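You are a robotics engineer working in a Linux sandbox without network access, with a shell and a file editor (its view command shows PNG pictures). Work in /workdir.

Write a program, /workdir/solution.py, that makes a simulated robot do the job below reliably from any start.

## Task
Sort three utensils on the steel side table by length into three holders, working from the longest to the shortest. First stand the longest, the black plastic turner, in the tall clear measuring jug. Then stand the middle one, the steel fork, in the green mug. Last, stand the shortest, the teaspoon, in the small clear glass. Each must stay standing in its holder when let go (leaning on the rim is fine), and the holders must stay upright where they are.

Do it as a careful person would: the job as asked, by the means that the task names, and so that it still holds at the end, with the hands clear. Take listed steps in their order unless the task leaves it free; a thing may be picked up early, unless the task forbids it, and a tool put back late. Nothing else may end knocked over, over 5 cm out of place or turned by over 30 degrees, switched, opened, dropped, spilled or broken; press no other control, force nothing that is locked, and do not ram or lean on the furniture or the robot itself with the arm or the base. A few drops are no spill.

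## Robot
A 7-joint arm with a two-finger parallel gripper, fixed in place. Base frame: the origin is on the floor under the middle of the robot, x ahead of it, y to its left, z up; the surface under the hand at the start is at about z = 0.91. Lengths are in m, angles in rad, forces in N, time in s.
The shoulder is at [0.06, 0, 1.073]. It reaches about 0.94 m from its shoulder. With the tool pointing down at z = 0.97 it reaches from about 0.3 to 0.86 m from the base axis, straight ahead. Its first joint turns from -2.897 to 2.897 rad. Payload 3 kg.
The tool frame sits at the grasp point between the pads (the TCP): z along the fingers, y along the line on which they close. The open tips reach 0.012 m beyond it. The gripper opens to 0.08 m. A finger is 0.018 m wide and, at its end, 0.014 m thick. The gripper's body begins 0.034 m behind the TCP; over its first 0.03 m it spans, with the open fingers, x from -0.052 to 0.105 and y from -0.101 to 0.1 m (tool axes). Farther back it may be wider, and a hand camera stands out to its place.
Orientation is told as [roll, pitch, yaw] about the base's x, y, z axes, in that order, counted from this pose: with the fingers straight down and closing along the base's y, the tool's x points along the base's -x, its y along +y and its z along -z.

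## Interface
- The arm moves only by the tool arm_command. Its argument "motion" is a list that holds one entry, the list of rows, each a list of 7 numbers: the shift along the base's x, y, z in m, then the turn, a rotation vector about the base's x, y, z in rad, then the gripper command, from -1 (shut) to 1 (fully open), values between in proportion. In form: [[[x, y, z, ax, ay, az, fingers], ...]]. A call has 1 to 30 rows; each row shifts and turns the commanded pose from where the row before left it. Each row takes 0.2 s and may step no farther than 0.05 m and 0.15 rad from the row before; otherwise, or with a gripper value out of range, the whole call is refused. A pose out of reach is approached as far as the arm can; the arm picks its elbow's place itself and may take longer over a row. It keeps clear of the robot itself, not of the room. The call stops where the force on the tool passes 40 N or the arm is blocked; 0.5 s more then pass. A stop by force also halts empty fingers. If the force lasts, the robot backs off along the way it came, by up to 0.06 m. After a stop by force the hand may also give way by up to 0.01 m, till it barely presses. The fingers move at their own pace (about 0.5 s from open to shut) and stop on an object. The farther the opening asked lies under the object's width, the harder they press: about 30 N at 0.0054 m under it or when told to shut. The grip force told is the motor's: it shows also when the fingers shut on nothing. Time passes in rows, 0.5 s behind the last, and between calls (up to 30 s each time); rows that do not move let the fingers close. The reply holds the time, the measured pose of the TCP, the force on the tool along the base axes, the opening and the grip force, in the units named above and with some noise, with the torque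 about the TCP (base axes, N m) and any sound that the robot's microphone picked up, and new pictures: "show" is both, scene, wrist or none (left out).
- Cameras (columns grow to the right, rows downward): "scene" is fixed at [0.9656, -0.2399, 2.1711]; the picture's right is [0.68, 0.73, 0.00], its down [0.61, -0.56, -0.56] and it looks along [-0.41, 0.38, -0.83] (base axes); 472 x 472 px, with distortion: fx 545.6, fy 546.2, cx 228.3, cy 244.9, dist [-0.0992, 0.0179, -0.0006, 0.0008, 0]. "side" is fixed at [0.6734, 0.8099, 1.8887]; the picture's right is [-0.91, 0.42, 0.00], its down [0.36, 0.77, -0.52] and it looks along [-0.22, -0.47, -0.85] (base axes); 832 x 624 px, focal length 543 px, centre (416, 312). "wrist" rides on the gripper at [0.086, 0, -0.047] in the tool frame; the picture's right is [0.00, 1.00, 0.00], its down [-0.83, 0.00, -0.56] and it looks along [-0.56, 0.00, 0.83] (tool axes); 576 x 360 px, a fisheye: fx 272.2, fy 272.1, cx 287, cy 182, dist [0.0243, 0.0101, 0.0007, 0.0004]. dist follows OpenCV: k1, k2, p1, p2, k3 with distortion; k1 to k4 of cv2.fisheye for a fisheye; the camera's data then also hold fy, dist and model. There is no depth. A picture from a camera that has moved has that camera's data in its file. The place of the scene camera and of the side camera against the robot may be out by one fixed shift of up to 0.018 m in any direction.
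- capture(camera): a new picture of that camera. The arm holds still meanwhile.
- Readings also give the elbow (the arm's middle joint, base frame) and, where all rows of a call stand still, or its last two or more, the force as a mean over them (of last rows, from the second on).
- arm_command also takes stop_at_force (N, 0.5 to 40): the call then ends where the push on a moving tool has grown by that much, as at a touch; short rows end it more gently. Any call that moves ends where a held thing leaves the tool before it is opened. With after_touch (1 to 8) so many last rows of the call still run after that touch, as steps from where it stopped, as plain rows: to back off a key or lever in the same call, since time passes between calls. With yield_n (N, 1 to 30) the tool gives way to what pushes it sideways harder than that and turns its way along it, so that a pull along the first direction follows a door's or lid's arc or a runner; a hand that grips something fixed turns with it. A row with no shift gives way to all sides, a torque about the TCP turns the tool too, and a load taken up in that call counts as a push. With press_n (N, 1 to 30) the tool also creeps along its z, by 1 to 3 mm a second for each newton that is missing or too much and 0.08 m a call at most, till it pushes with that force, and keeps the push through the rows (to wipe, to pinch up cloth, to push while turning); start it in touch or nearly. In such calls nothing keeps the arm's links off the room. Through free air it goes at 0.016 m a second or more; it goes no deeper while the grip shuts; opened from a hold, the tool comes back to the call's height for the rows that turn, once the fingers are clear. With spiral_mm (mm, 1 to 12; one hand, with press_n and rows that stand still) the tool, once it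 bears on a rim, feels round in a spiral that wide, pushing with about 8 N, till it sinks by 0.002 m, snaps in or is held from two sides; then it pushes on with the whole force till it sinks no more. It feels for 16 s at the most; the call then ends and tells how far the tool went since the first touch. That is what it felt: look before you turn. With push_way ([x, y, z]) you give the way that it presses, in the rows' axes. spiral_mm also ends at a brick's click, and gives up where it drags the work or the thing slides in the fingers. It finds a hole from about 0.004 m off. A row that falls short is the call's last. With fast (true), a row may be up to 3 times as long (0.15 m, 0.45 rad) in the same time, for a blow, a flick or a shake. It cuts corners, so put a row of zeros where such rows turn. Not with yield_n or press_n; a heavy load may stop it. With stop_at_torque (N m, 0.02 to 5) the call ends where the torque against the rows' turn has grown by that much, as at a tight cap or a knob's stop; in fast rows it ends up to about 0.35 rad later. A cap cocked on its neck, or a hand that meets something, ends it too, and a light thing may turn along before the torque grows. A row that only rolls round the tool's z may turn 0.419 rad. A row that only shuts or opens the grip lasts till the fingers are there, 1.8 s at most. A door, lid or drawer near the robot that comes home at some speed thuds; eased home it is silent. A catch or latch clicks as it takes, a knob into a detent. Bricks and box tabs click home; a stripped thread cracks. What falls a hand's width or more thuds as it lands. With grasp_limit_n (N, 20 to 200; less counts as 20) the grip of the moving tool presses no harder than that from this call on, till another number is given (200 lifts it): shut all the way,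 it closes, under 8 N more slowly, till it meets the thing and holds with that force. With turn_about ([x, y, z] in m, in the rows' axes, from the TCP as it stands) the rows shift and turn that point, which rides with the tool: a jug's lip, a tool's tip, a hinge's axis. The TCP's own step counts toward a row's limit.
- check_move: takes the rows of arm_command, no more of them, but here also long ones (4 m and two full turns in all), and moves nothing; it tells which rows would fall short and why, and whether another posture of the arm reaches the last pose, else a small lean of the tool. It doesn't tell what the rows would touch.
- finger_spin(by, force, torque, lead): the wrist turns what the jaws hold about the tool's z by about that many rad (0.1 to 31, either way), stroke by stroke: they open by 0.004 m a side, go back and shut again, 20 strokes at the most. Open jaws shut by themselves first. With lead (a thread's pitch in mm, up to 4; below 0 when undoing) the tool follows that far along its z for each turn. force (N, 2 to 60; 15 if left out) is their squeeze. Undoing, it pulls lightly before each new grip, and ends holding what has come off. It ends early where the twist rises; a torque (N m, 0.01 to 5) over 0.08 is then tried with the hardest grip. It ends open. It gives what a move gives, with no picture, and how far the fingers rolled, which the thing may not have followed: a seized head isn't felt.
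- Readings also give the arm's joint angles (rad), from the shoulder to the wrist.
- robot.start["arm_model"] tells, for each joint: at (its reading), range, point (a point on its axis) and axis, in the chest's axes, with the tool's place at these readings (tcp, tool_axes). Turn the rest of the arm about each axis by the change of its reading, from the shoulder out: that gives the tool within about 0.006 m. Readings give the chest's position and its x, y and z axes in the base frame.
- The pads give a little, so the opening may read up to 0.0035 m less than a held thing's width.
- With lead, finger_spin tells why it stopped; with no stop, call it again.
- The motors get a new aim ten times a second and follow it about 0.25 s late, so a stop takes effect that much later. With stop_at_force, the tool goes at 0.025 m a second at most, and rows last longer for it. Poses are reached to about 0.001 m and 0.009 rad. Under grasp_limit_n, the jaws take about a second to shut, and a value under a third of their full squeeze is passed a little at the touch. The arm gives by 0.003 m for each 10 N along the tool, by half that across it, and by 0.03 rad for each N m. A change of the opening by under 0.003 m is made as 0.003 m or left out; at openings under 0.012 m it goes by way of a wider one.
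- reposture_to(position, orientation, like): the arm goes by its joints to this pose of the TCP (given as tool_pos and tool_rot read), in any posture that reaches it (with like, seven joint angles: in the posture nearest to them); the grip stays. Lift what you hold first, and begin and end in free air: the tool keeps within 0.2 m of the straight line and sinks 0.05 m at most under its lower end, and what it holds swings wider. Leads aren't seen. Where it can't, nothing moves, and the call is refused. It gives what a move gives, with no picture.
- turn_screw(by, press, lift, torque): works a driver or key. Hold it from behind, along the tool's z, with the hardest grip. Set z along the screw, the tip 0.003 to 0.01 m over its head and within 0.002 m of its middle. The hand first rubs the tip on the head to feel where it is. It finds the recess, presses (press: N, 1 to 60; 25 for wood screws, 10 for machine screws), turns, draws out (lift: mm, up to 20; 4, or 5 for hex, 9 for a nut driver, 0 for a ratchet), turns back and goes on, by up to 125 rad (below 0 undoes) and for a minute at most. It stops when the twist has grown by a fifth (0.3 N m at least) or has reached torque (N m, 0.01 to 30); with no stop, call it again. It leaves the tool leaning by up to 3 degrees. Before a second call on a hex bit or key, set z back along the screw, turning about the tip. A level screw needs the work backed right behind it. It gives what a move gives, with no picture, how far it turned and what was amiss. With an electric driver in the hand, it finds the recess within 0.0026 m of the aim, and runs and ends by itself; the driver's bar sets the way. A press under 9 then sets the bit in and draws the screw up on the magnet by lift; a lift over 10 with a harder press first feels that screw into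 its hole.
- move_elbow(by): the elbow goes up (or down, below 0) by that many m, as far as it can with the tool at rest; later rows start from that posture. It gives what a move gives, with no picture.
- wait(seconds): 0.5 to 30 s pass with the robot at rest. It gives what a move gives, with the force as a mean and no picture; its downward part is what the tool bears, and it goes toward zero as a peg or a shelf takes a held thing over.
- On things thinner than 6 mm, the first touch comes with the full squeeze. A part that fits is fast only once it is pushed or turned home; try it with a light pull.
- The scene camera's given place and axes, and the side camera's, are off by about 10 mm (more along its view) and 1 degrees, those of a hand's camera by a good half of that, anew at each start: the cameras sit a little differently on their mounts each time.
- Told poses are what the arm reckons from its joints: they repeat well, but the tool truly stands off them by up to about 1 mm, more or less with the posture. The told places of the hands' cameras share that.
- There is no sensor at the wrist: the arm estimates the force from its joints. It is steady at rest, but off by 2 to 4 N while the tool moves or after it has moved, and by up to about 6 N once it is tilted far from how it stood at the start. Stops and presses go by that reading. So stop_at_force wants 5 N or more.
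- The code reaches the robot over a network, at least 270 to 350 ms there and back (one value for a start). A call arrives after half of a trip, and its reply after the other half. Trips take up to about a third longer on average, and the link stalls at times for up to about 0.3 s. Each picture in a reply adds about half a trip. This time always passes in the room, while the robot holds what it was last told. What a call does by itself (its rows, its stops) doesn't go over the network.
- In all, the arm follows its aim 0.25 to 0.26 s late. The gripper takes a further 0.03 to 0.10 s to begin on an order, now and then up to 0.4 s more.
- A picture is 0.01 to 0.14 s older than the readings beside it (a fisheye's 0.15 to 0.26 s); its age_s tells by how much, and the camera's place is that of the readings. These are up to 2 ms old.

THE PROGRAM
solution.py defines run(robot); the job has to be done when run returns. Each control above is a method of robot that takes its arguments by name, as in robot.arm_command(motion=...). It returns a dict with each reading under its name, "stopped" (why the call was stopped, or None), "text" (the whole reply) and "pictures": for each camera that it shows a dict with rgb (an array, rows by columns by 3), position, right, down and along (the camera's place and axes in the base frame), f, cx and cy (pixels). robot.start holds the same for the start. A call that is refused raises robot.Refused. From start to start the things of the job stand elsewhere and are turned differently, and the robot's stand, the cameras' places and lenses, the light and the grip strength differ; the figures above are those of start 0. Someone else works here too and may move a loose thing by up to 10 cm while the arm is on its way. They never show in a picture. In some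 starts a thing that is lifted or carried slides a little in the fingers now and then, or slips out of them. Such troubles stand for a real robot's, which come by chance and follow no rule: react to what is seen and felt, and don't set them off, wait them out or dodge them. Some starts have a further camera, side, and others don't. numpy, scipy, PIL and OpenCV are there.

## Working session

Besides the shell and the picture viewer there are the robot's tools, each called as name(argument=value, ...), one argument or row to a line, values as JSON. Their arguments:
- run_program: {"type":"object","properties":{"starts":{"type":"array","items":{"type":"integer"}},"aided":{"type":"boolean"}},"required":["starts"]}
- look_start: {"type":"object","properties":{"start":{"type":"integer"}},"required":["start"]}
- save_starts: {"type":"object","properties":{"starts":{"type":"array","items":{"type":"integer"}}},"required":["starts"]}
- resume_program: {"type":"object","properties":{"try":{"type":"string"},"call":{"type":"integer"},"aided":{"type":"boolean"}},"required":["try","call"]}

Start 0 reads:
clock: 0.0
tool_pos: [0.363, 0.3867, 1.3366]
tool_rot: [0.0, 0.0, 0.0]
ft_force: [0.0, 0.0, 0.0]
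moment: [0.0, 0.0, 0.0]
grip_width: 0.08
finger_force: 0.1
joint angles: [0.892, -0.136, 0.012, 1.538, 0.002, 1.74, 0.904]
elbow: [0.0831, 0.0308, 1.397]
chest position: [0.0002, -0.0001, 1.0731]
chest axes: [[1.0, 0.0, 0.0], [0.0, 1.0, 0.0], [0.0, 0.0, 1.0]]
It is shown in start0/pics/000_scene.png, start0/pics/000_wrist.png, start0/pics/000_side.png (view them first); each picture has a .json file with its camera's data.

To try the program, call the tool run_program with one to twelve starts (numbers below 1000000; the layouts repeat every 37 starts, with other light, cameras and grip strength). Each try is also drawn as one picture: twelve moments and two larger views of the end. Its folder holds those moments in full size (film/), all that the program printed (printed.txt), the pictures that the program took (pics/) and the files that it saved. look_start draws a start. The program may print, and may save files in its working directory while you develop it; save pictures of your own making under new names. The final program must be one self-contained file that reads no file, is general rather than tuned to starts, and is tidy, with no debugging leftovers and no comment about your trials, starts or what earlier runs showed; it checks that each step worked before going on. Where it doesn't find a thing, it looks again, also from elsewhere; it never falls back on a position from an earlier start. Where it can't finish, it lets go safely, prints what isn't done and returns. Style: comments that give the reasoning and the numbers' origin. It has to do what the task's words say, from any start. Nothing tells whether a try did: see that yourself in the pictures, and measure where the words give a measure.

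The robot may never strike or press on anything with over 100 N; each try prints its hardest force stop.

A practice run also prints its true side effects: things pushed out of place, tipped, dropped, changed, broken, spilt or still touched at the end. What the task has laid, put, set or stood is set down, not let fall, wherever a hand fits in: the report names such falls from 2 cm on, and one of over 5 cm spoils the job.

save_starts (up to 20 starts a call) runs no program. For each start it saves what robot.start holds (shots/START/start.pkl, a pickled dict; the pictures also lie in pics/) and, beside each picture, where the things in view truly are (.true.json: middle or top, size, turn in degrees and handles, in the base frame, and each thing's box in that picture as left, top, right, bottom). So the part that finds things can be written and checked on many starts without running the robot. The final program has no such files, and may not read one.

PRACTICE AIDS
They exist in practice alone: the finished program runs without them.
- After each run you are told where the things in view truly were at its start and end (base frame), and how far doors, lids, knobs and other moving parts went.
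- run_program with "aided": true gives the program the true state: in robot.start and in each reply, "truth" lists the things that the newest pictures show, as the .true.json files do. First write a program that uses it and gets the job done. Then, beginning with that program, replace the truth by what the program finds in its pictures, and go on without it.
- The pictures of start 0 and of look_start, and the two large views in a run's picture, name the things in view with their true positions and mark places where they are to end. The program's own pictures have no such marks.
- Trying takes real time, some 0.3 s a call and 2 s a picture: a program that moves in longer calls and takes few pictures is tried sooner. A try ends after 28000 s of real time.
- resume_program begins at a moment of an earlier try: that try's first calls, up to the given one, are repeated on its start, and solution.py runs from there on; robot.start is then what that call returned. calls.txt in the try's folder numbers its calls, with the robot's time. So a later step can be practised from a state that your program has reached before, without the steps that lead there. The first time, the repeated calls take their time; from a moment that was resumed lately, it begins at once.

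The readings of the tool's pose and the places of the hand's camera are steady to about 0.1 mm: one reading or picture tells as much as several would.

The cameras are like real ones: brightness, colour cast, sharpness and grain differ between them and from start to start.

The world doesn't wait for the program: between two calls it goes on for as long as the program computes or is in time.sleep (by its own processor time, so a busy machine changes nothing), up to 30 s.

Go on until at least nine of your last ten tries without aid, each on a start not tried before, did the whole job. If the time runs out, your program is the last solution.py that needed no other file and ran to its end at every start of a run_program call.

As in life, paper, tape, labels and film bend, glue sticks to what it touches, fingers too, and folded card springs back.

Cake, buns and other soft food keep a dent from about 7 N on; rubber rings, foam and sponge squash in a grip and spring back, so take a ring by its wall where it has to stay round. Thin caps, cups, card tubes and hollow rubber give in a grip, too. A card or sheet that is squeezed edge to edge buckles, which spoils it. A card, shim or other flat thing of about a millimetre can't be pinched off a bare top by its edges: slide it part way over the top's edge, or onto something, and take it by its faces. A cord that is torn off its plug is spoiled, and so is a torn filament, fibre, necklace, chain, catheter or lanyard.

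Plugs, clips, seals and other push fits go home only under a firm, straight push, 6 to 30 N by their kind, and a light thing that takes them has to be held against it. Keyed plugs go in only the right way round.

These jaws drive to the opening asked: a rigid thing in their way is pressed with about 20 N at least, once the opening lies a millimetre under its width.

```bash
cd /workdir; ls -laR . | head -50; cat start0/pics/*.json; nproc; free -g; python3 -V; pip list 2>/dev/null
```

```text
.:
total 16
drwxr-xr-x  4 agent agent 4096 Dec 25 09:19 .
drwxr-xr-x 22 root  root  4096 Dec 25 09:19 ..
drwxr-xr-x  2 agent agent 4096 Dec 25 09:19 pics
drwxr-xr-x  3 agent agent 4096 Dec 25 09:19 start0

./pics:
total 8
drwxr-xr-x 2 agent agent 4096 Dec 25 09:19 .
drwxr-xr-x 4 agent agent 4096 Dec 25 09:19 ..

./start0:
total 12
drwxr-xr-x 3 agent agent 4096 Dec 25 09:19 .
drwxr-xr-x 4 agent agent 4096 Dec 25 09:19 ..
drwxr-xr-x 2 agent agent 4096 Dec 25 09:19 pics

./start0/pics:
total 1452
drwxr-xr-x 2 agent agent   4096 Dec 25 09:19 .
drwxr-xr-x 3 agent agent   4096 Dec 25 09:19 ..
-rw-r--r-- 1 agent agent    277 Jan  1  1970 000_scene.json
-rw-r--r-- 1 agent agent 376948 Jan  1  1970 000_scene.png
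-rw-r--r-- 1 agent agent    198 Jan  1  1970 000_side.json
-rw-r--r-- 1 agent agent 809529 Jan  1  1970 000_side.png
-rw-r--r-- 1 agent agent    267 Jan  1  1970 000_wrist.json
-rw-r--r-- 1 agent agent 270537 Jan  1  1970 000_wrist.png
{"position": [0.9656, -0.2399, 2.1711], "right": [0.6795, 0.7337, 0.0], "down": [0.6066, -0.5618, -0.5626], "along": [-0.4127, 0.3822, -0.8268], "f": 545.6, "cx": 228.3, "cy": 244.9, "fy": 546.2, "dist": [-0.0992, 0.0179, -0.0006, 0.0008, 0], "model": "radial", "age_s": 0.114}{"position": [0.6734, 0.8099, 1.8887], "right": [-0.9065, 0.4222, 0.0], "down": [0.3603, 0.7736, -0.5213], "along": [-0.2201, -0.4725, -0.8534], "f": 542.6, "cx": 416.0, "cy": 312.0, "age_s": 0.092}{"position": [0.2772, 0.3868, 1.385], "right": [-0.0014, 1.0, 0.0003], "down": [0.8274, 0.001, 0.5616], "along": [0.5616, 0.001, -0.8274], "f": 272.2, "cx": 287.0, "cy": 182.0, "fy": 272.1, "dist": [0.0243, 0.0101, 0.0007, 0.0004], "model": "fisheye", "age_s": 0.184}2
               total        used        free      shared  buff/cache   available
Mem:               3           0           3           0           0           3
Swap:              0           0           0
Python 3.13.15
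```

View /workdir/start0/pics/000_scene.png

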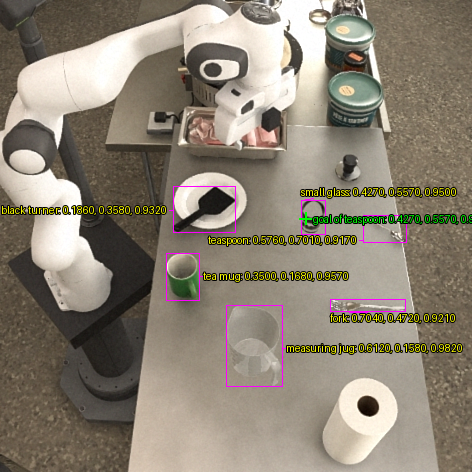

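View /workdir/start0/pics/000_wrist.png

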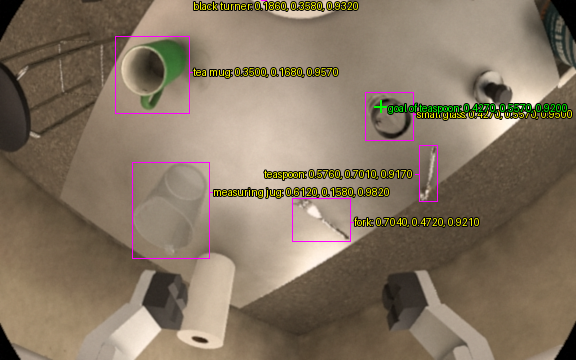

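View /workdir/start0/pics/000_side.png

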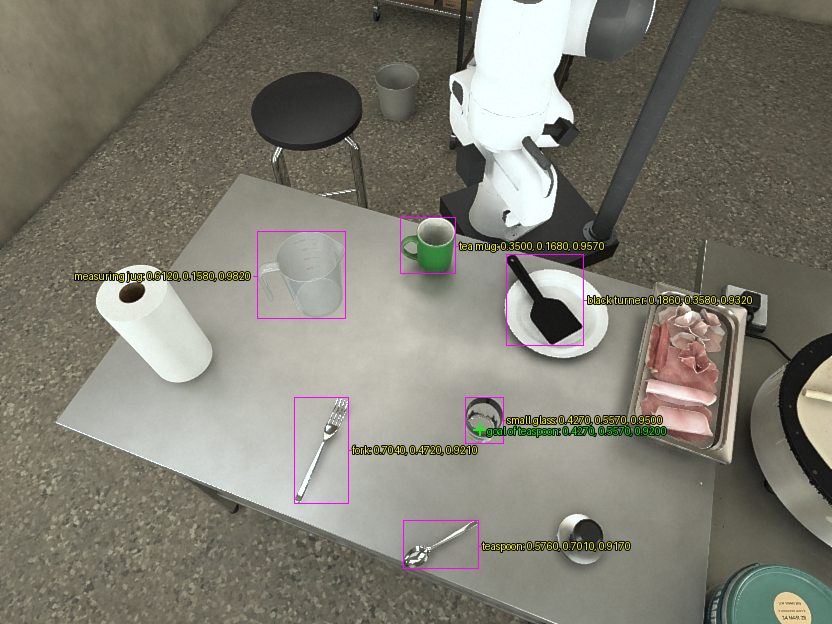

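save_starts(
  starts=[0,1,2,3,4,5,6,7,8,9,10,11,12,13,14,15,16,17,18,19],
)

```text
shots/0: start.pkl, pics/000_scene.true.json, pics/000_wrist.true.json, pics/000_side.true.json
shots/1: start.pkl, pics/000_scene.true.json, pics/000_wrist.true.json, pics/000_side.true.json
shots/2: start.pkl, pics/000_scene.true.json, pics/000_wrist.true.json, pics/000_side.true.json
shots/3: start.pkl, pics/000_scene.true.json, pics/000_wrist.true.json, pics/000_side.true.json
shots/4: start.pkl, pics/000_scene.true.json, pics/000_wrist.true.json, pics/000_side.true.json
shots/5: start.pkl, pics/000_scene.true.json, pics/000_wrist.true.json, pics/000_side.true.json
shots/6: start.pkl, pics/000_scene.true.json, pics/000_wrist.true.json, pics/000_side.true.json
shots/7: start.pkl, pics/000_scene.true.json, pics/000_wrist.true.json, pics/000_side.true.json
shots/8: start.pkl, pics/000_scene.true.json, pics/000_wrist.true.json, pics/000_side.true.json
shots/9: start.pkl, pics/000_scene.true.json, pics/000_wrist.true.json, pics/000_side.true.json
shots/10: start.pkl, pics/000_scene.true.json, pics/000_wrist.true.json, pics/000_side.true.json
shots/11: start.pkl, pics/000_scene.true.json, pics/000_wrist.true.json, pics/000_side.true.json
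shots/12: start.pkl, pics/000_scene.true.json, pics/000_wrist.true.json, pics/000_side.true.json
shots/13: start.pkl, pics/000_scene.true.json, pics/000_wrist.true.json, pics/000_side.true.json
shots/14: start.pkl, pics/000_scene.true.json, pics/000_wrist.true.json, pics/000_side.true.json
shots/15: start.pkl, pics/000_scene.true.json, pics/000_wrist.true.json, pics/000_side.true.json
shots/16: start.pkl, pics/000_scene.true.json, pics/000_wrist.true.json, pics/000_side.true.json
shots/17: start.pkl, pics/000_scene.true.json, pics/000_wrist.true.json, pics/000_side.true.json
shots/18: start.pkl, pics/000_scene.true.json, pics/000_wrist.true.json, pics/000_side.true.json
shots/19: start.pkl, pics/000_scene.true.json, pics/000_wrist.true.json, pics/000_side.true.json
```

```bash
cd /workdir; ls -R shots | head -40; for f in shots/0/pics/*.true.json; do echo $f; cat $f; echo; done; python3 -c "
import numpy, scipy, cv2, PIL; print(numpy.__version__, scipy.__version__, cv2.__version__, PIL.__version__)
import importlib
for m in ['torch','sklearn','skimage','matplotlib','numba','jax','mujoco']:
    try: importlib.import_module(m); print(m,'ok')
    except Exception as e: print(m,'no')
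"; which gcc g++ cc clang
```

```text
shots:
0
1
10
11
12
13
14
15
16
17
18
19
2
3
4
5
6
7
8
9

shots/0:
pics
start.pkl

shots/0/pics:
000_scene.json
000_scene.png
000_scene.true.json
000_side.json
000_side.png
000_side.true.json
000_wrist.json
000_wrist.png
000_wrist.true.json

shots/1:
pics
start.pkl
shots/0/pics/000_scene.true.json
{"time_s": 0.0, "things": [{"name": "black turner", "centre": [0.186, 0.358, 0.932], "size": [0.211, 0.084, 0.025], "yaw": -85.0, "tilt": 2, "foot_top_z": [0.915, 0.949], "box": [173, 186, 235, 232]}, {"name": "measuring jug", "centre": [0.612, 0.158, 0.982], "size": [0.173, 0.12, 0.145], "yaw": -10.0, "tilt": 0, "foot_top_z": [0.91, 1.055], "handles": [[0.691, 0.144, 0.99]], "box": [226, 305, 282, 386]}, {"name": "fork", "centre": [0.704, 0.472, 0.921], "size": [0.195, 0.025, 0.022], "yaw": -136.0, "tilt": 0, "foot_top_z": [0.91, 0.932], "handles": [[0.723, 0.491, 0.917]], "box": [330, 299, 405, 311]}, {"name": "tea mug", "centre": [0.35, 0.168, 0.957], "size": [0.116, 0.078, 0.095], "yaw": -17.0, "tilt": 0, "foot_top_z": [0.91, 1.005], "handles": [[0.402, 0.153, 0.965]], "box": [166, 253, 199, 300]}, {"name": "teaspoon", "centre": [0.576, 0.701, 0.917], "size": [0.14, 0.029, 0.014], "yaw": 3.0, "tilt": 0, "foot_top_z": [0.91, 0.924], "handles": [[0.557, 0.7, 0.917]], "box": [363, 215, 406, 242]}, {"name": "small glass", "centre": [0.427, 0.557, 0.95], "size": [0.064, 0.062, 0.08], "yaw": 100.0, "tilt": 0, "foot_top_z": [0.91, 0.989], "box": [301, 200, 325, 234]}]}
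shots/0/pics/000_side.true.json
{"time_s": 0.0, "things": [{"name": "black turner", "centre": [0.186, 0.358, 0.932], "size": [0.211, 0.084, 0.025], "yaw": -85.0, "tilt": 2, "foot_top_z": [0.915, 0.949], "box": [506, 254, 583, 345]}, {"name": "measuring jug", "centre": [0.612, 0.158, 0.982], "size": [0.173, 0.12, 0.145], "yaw": -10.0, "tilt": 0, "foot_top_z": [0.91, 1.055], "handles": [[0.691, 0.144, 0.99]], "box": [257, 231, 345, 318]}, {"name": "fork", "centre": [0.704, 0.472, 0.921], "size": [0.195, 0.025, 0.022], "yaw": -136.0, "tilt": 0, "foot_top_z": [0.91, 0.932], "handles": [[0.723, 0.491, 0.917]], "box": [294, 397, 348, 503]}, {"name": "tea mug", "centre": [0.35, 0.168, 0.957], "size": [0.116, 0.078, 0.095], "yaw": -17.0, "tilt": 0, "foot_top_z": [0.91, 1.005], "handles": [[0.402, 0.153, 0.965]], "box": [400, 217, 455, 273]}, {"name": "teaspoon", "centre": [0.576, 0.701, 0.917], "size": [0.14, 0.029, 0.014], "yaw": 3.0, "tilt": 0, "foot_top_z": [0.91, 0.924], "handles": [[0.557, 0.7, 0.917]], "box": [403, 520, 478, 568]}, {"name": "small glass", "centre": [0.427, 0.557, 0.95], "size": [0.064, 0.062, 0.08], "yaw": 100.0, "tilt": 0, "foot_top_z": [0.91, 0.989], "box": [465, 397, 503, 443]}]}
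shots/0/pics/000_wrist.true.json
{"time_s": 0.0, "things": [{"name": "black turner", "centre": [0.186, 0.358, 0.932], "size": [0.211, 0.084, 0.025], "yaw": -85.0, "tilt": 2, "foot_top_z": [0.915, 0.949], "box": [193, -65, 339, -7]}, {"name": "measuring jug", "centre": [0.612, 0.158, 0.982], "size": [0.173, 0.12, 0.145], "yaw": -10.0, "tilt": 0, "foot_top_z": [0.91, 1.055], "handles": [[0.691, 0.144, 0.99]], "box": [132, 162, 209, 258]}, {"name": "fork", "centre": [0.704, 0.472, 0.921], "size": [0.195, 0.025, 0.022], "yaw": -136.0, "tilt": 0, "foot_top_z": [0.91, 0.932], "handles": [[0.723, 0.491, 0.917]], "box": [292, 198, 350, 241]}, {"name": "tea mug", "centre": [0.35, 0.168, 0.957], "size": [0.116, 0.078, 0.095], "yaw": -17.0, "tilt": 0, "foot_top_z": [0.91, 1.005], "handles": [[0.402, 0.153, 0.965]], "box": [115, 36, 189, 113]}, {"name": "teaspoon", "centre": [0.576, 0.701, 0.917], "size": [0.14, 0.029, 0.014], "yaw": 3.0, "tilt": 0, "foot_top_z": [0.91, 0.924], "handles": [[0.557, 0.7, 0.917]], "box": [419, 145, 437, 201]}, {"name": "small glass", "centre": [0.427, 0.557, 0.95], "size": [0.064, 0.062, 0.08], "yaw": 100.0, "tilt": 0, "foot_top_z": [0.91, 0.989], "box": [365, 92, 413, 140]}]}
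2.3.5 1.16.1 4.12.0 12.3.0
torch no
sklearn no
skimage no
matplotlib no
numba no
jax no
mujoco okwhich: no gcc in (/usr/local/sbin:/usr/local/bin:/usr/sbin:/usr/bin:/sbin:/bin)
which: no g++ in (/usr/local/sbin:/usr/local/bin:/usr/sbin:/usr/bin:/sbin:/bin)
which: no cc in (/usr/local/sbin:/usr/local/bin:/usr/sbin:/usr/bin:/sbin:/bin)
which: no clang in (/usr/local/sbin:/usr/local/bin:/usr/sbin:/usr/bin:/sbin:/bin)
```

```bash
cd /workdir; python3 -c "
import pickle, json, glob
s=pickle.load(open('shots/0/start.pkl','rb'))
for k,v in s.items():
    if k!='pictures': print(k, repr(v))
    else:
        for c,p in v.items(): print(c,{a:(b if a!='rgb' else b.shape) for a,b in p.items()})
for i in range(20):
    s=pickle.load(open(f'shots/{i}/start.pkl','rb'))
    print(i, s['tool_pos'], s['tool_rot'], {c:(p['rgb'].shape, p['position'], p['f']) for c,p in s['pictures'].items()})
    th={}
    for f in glob.glob(f'shots/{i}/pics/*.true.json'):
        for t in json.load(open(f))['things']: th[t['name']]=t
    for n in sorted(th):
        t=th[n]; print('    ',n,t['centre'],t['size'],t['yaw'],t['tilt'],t['foot_top_z'],t.get('handles'))
"
```

```text
stopped None
text 'clock: 0.0\ntool_pos: [0.363, 0.3867, 1.3366]\ntool_rot: [0.0, 0.0, 0.0]\nft_force: [0.0, 0.0, 0.0]\nmoment: [0.0, 0.0, 0.0]\ngrip_width: 0.08\nfinger_force: 0.1\njoint angles: [0.892, -0.136, 0.012, 1.538, 0.002, 1.74, 0.904]\nelbow: [0.0831, 0.0308, 1.397]\nchest position: [0.0002, -0.0001, 1.0731]\nchest axes: [[1.0, 0.0, 0.0], [0.0, 1.0, 0.0], [0.0, 0.0, 1.0]]'
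clock 0.0
tool_pos [0.363, 0.3867, 1.3366]
tool_rot [0.0, 0.0, 0.0]
ft_force [0.0, 0.0, 0.0]
moment [0.0, 0.0, 0.0]
grip_width 0.08
finger_force 0.1
joint angles [0.892, -0.136, 0.012, 1.538, 0.002, 1.74, 0.904]
elbow [0.0831, 0.0308, 1.397]
chest position [0.0002, -0.0001, 1.0731]
chest axes [[1.0, 0.0, 0.0], [0.0, 1.0, 0.0], [0.0, 0.0, 1.0]]
scene {'position': array([ 0.9656, -0.2399,  2.1711]), 'right': array([0.6795, 0.7337, 0.    ]), 'down': array([ 0.6066, -0.5618, -0.5626]), 'along': array([-0.4127,  0.3822, -0.8268]), 'f': 545.6, 'cx': 228.3, 'cy': 244.9, 'fy': 546.2, 'dist': array([-0.0992,  0.0179, -0.0006,  0.0008,  0.    ]), 'model': 'radial', 'age_s': 0.114, 'rgb': (472, 472, 3)}
wrist {'position': array([0.2772, 0.3868, 1.385 ]), 'right': array([-1.4e-03,  1.0e+00,  3.0e-04]), 'down': array([0.8274, 0.001 , 0.5616]), 'along': array([ 0.5616,  0.001 , -0.8274]), 'f': 272.2, 'cx': 287.0, 'cy': 182.0, 'fy': 272.1, 'dist': array([0.0243, 0.0101, 0.0007, 0.0004]), 'model': 'fisheye', 'age_s': 0.184, 'rgb': (360, 576, 3)}
side {'position': array([0.6734, 0.8099, 1.8887]), 'right': array([-0.9065,  0.4222,  0.    ]), 'down': array([ 0.3603,  0.7736, -0.5213]), 'along': array([-0.2201, -0.4725, -0.8534]), 'f': 542.6, 'cx': 416.0, 'cy': 312.0, 'age_s': 0.092, 'rgb': (624, 832, 3)}
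arm_model {'at': [0.89186, -0.13701, 0.01257, 1.53798, 0.00209, 1.73974, 0.9046], 'range': [[-2.86234, 2.86234], [-1.72788, 1.72788], [-2.86234, 2.86234], [0.10472, 3.03687], [-2.86234, 2.86234], [-0.57596, 3.12414], [-3.64774, 2.07694]], 'point': [[0.06, 0.0, 0.0], [0.06, 0.0, 0.0], [0.0329, -0.0336, 0.313], [0.0834, 0.0307, 0.3243], [0.3086, 0.3173, 0.4705], [0.3086, 0.3173, 0.4705], [0.363, 0.3866, 0.3635]], 'axis': [[0.0, 0.0, 1.0], [-0.7782, 0.628, 0.0], [-0.0857, -0.1063, 0.9906], [-0.7859, 0.6183, -0.0017], [0.6092, 0.7748, 0.1689], [-0.7862, 0.618, 0.0003], [0.0002, 0.0007, -1.0]], 'slides': [False, False, False, False, False, False, False], 'tcp': [0.3631, 0.3867, 0.2635], 'tool_axes': [[-1.0, 0.0001, -0.0002], [0.0001, 1.0, 0.0007], [0.0002, 0.0007, -1.0]]}
0 [0.363, 0.3867, 1.3366] [0.0, 0.0, 0.0] {'scene': ((472, 472, 3), array([ 0.9656, -0.2399,  2.1711]), 545.6), 'wrist': ((360, 576, 3), array([0.2772, 0.3868, 1.385 ]), 272.2), 'side': ((624, 832, 3), array([0.6734, 0.8099, 1.8887]), 542.6)}
     black turner [0.186, 0.358, 0.932] [0.211, 0.084, 0.025] -85.0 2 [0.915, 0.949] None
     fork [0.704, 0.472, 0.921] [0.195, 0.025, 0.022] -136.0 0 [0.91, 0.932] [[0.723, 0.491, 0.917]]
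     measuring jug [0.612, 0.158, 0.982] [0.173, 0.12, 0.145] -10.0 0 [0.91, 1.055] [[0.691, 0.144, 0.99]]
     small glass [0.427, 0.557, 0.95] [0.064, 0.062, 0.08] 100.0 0 [0.91, 0.989] None
     tea mug [0.35, 0.168, 0.957] [0.116, 0.078, 0.095] -17.0 0 [0.91, 1.005] [[0.402, 0.153, 0.965]]
     teaspoon [0.576, 0.701, 0.917] [0.14, 0.029, 0.014] 3.0 0 [0.91, 0.924] [[0.557, 0.7, 0.917]]
1 [0.4897, 0.0436, 1.3043] [0.0, 0.0, 0.002] {'scene': ((472, 472, 3), array([-0.3284,  0.9493,  1.8953]), 580.2), 'wrist': ((360, 576, 3), array([0.4042, 0.0433, 1.3527]), 272.2), 'side': ((624, 832, 3), array([0.3599, 1.3739, 1.7697]), 857.2)}
     black turner [0.222, 0.323, 0.932] [0.211, 0.084, 0.025] -85.0 2 [0.915, 0.949] None
     fork [0.723, 0.206, 0.921] [0.195, 0.025, 0.022] -123.0 0 [0.91, 0.932] [[0.738, 0.229, 0.917]]
     measuring jug [0.473, 0.031, 0.982] [0.173, 0.12, 0.145] 103.0 0 [0.91, 1.055] [[0.455, 0.109, 0.99]]
     small glass [0.322, 0.522, 0.95] [0.064, 0.062, 0.08] 117.0 0 [0.91, 0.989] None
     tea mug [0.548, 0.21, 0.957] [0.116, 0.078, 0.095] 0.0 0 [0.91, 1.005] [[0.601, 0.21, 0.965]]
     teaspoon [0.764, 0.419, 0.917] [0.14, 0.029, 0.014] -129.0 0 [0.91, 0.924] [[0.776, 0.434, 0.917]]
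2 [0.3698, 0.1306, 1.2828] [0.0, 0.0, 0.0] {'scene': ((472, 472, 3), array([0.1412, 0.9734, 1.6823]), 360.2), 'wrist': ((360, 576, 3), array([0.2837, 0.1307, 1.3315]), 272.2), 'side': ((624, 832, 3), array([0.9923, 0.3857, 1.8741]), 642.9)}
     black turner [0.222, 0.394, 0.932] [0.211, 0.084, 0.025] -85.0 2 [0.915, 0.949] None
     fork [0.525, 0.401, 0.921] [0.195, 0.025, 0.022] 135.0 0 [0.91, 0.932] [[0.545, 0.382, 0.917]]
     measuring jug [0.548, 0.058, 0.982] [0.173, 0.12, 0.145] -127.0 0 [0.91, 1.055] [[0.5, -0.007, 0.99]]
     small glass [0.639, 0.649, 0.95] [0.064, 0.062, 0.08] -6.0 0 [0.91, 0.989] None
     tea mug [0.446, 0.337, 0.957] [0.116, 0.078, 0.095] -22.0 0 [0.91, 1.005] [[0.496, 0.317, 0.965]]
     teaspoon [0.709, 0.426, 0.917] [0.14, 0.029, 0.014] -166.0 0 [0.91, 0.924] [[0.728, 0.431, 0.917]]
3 [0.3767, 0.2578, 1.3422] [0.0, 0.0, 0.0] {'scene': ((472, 472, 3), array([0.2041, 0.9964, 1.5988]), 390.2), 'wrist': ((360, 576, 3), array([0.2911, 0.2578, 1.3911]), 272.2), 'side': ((624, 832, 3), array([ 0.3979, -0.5432,  1.5989]), 681.7)}
     black turner [0.186, 0.358, 0.932] [0.211, 0.084, 0.025] -85.0 2 [0.915, 0.949] None
     fork [0.747, 0.325, 0.921] [0.195, 0.025, 0.022] -19.0 0 [0.91, 0.932] [[0.721, 0.333, 0.917]]
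     measuring jug [0.593, -0.047, 0.982] [0.173, 0.12, 0.145] 34.0 0 [0.91, 1.055] [[0.66, -0.002, 0.99]]
     small glass [0.445, 0.605, 0.95] [0.064, 0.062, 0.08] 49.0 0 [0.91, 0.989] None
     tea mug [0.529, 0.423, 0.957] [0.116, 0.078, 0.095] -146.0 0 [0.91, 1.005] [[0.484, 0.393, 0.965]]
     teaspoon [0.599, 0.61, 0.917] [0.14, 0.029, 0.014] 135.0 0 [0.91, 0.924] [[0.613, 0.597, 0.917]]
4 [0.0783, 0.4865, 1.2925] [0.0, 0.0, 0.0] {'scene': ((472, 472, 3), array([ 0.5136, -0.4725,  1.5785]), 371.7), 'wrist': ((360, 576, 3), array([-0.0076,  0.4866,  1.3414]), 272.2), 'side': ((624, 832, 3), array([0.8689, 0.8986, 1.5762]), 697.3)}
     black turner [0.186, 0.429, 0.932] [0.211, 0.084, 0.025] -85.0 2 [0.915, 0.949] NoneTraceback (most recent call last):
  File "<string>", line 15, in <module>
    t=th[n]; print('    ',n,t['centre'],t['size'],t['yaw'],t['tilt'],t['foot_top_z'],t.get('handles'))
                                        ~^^^^^^^^
KeyError: 'size'
```

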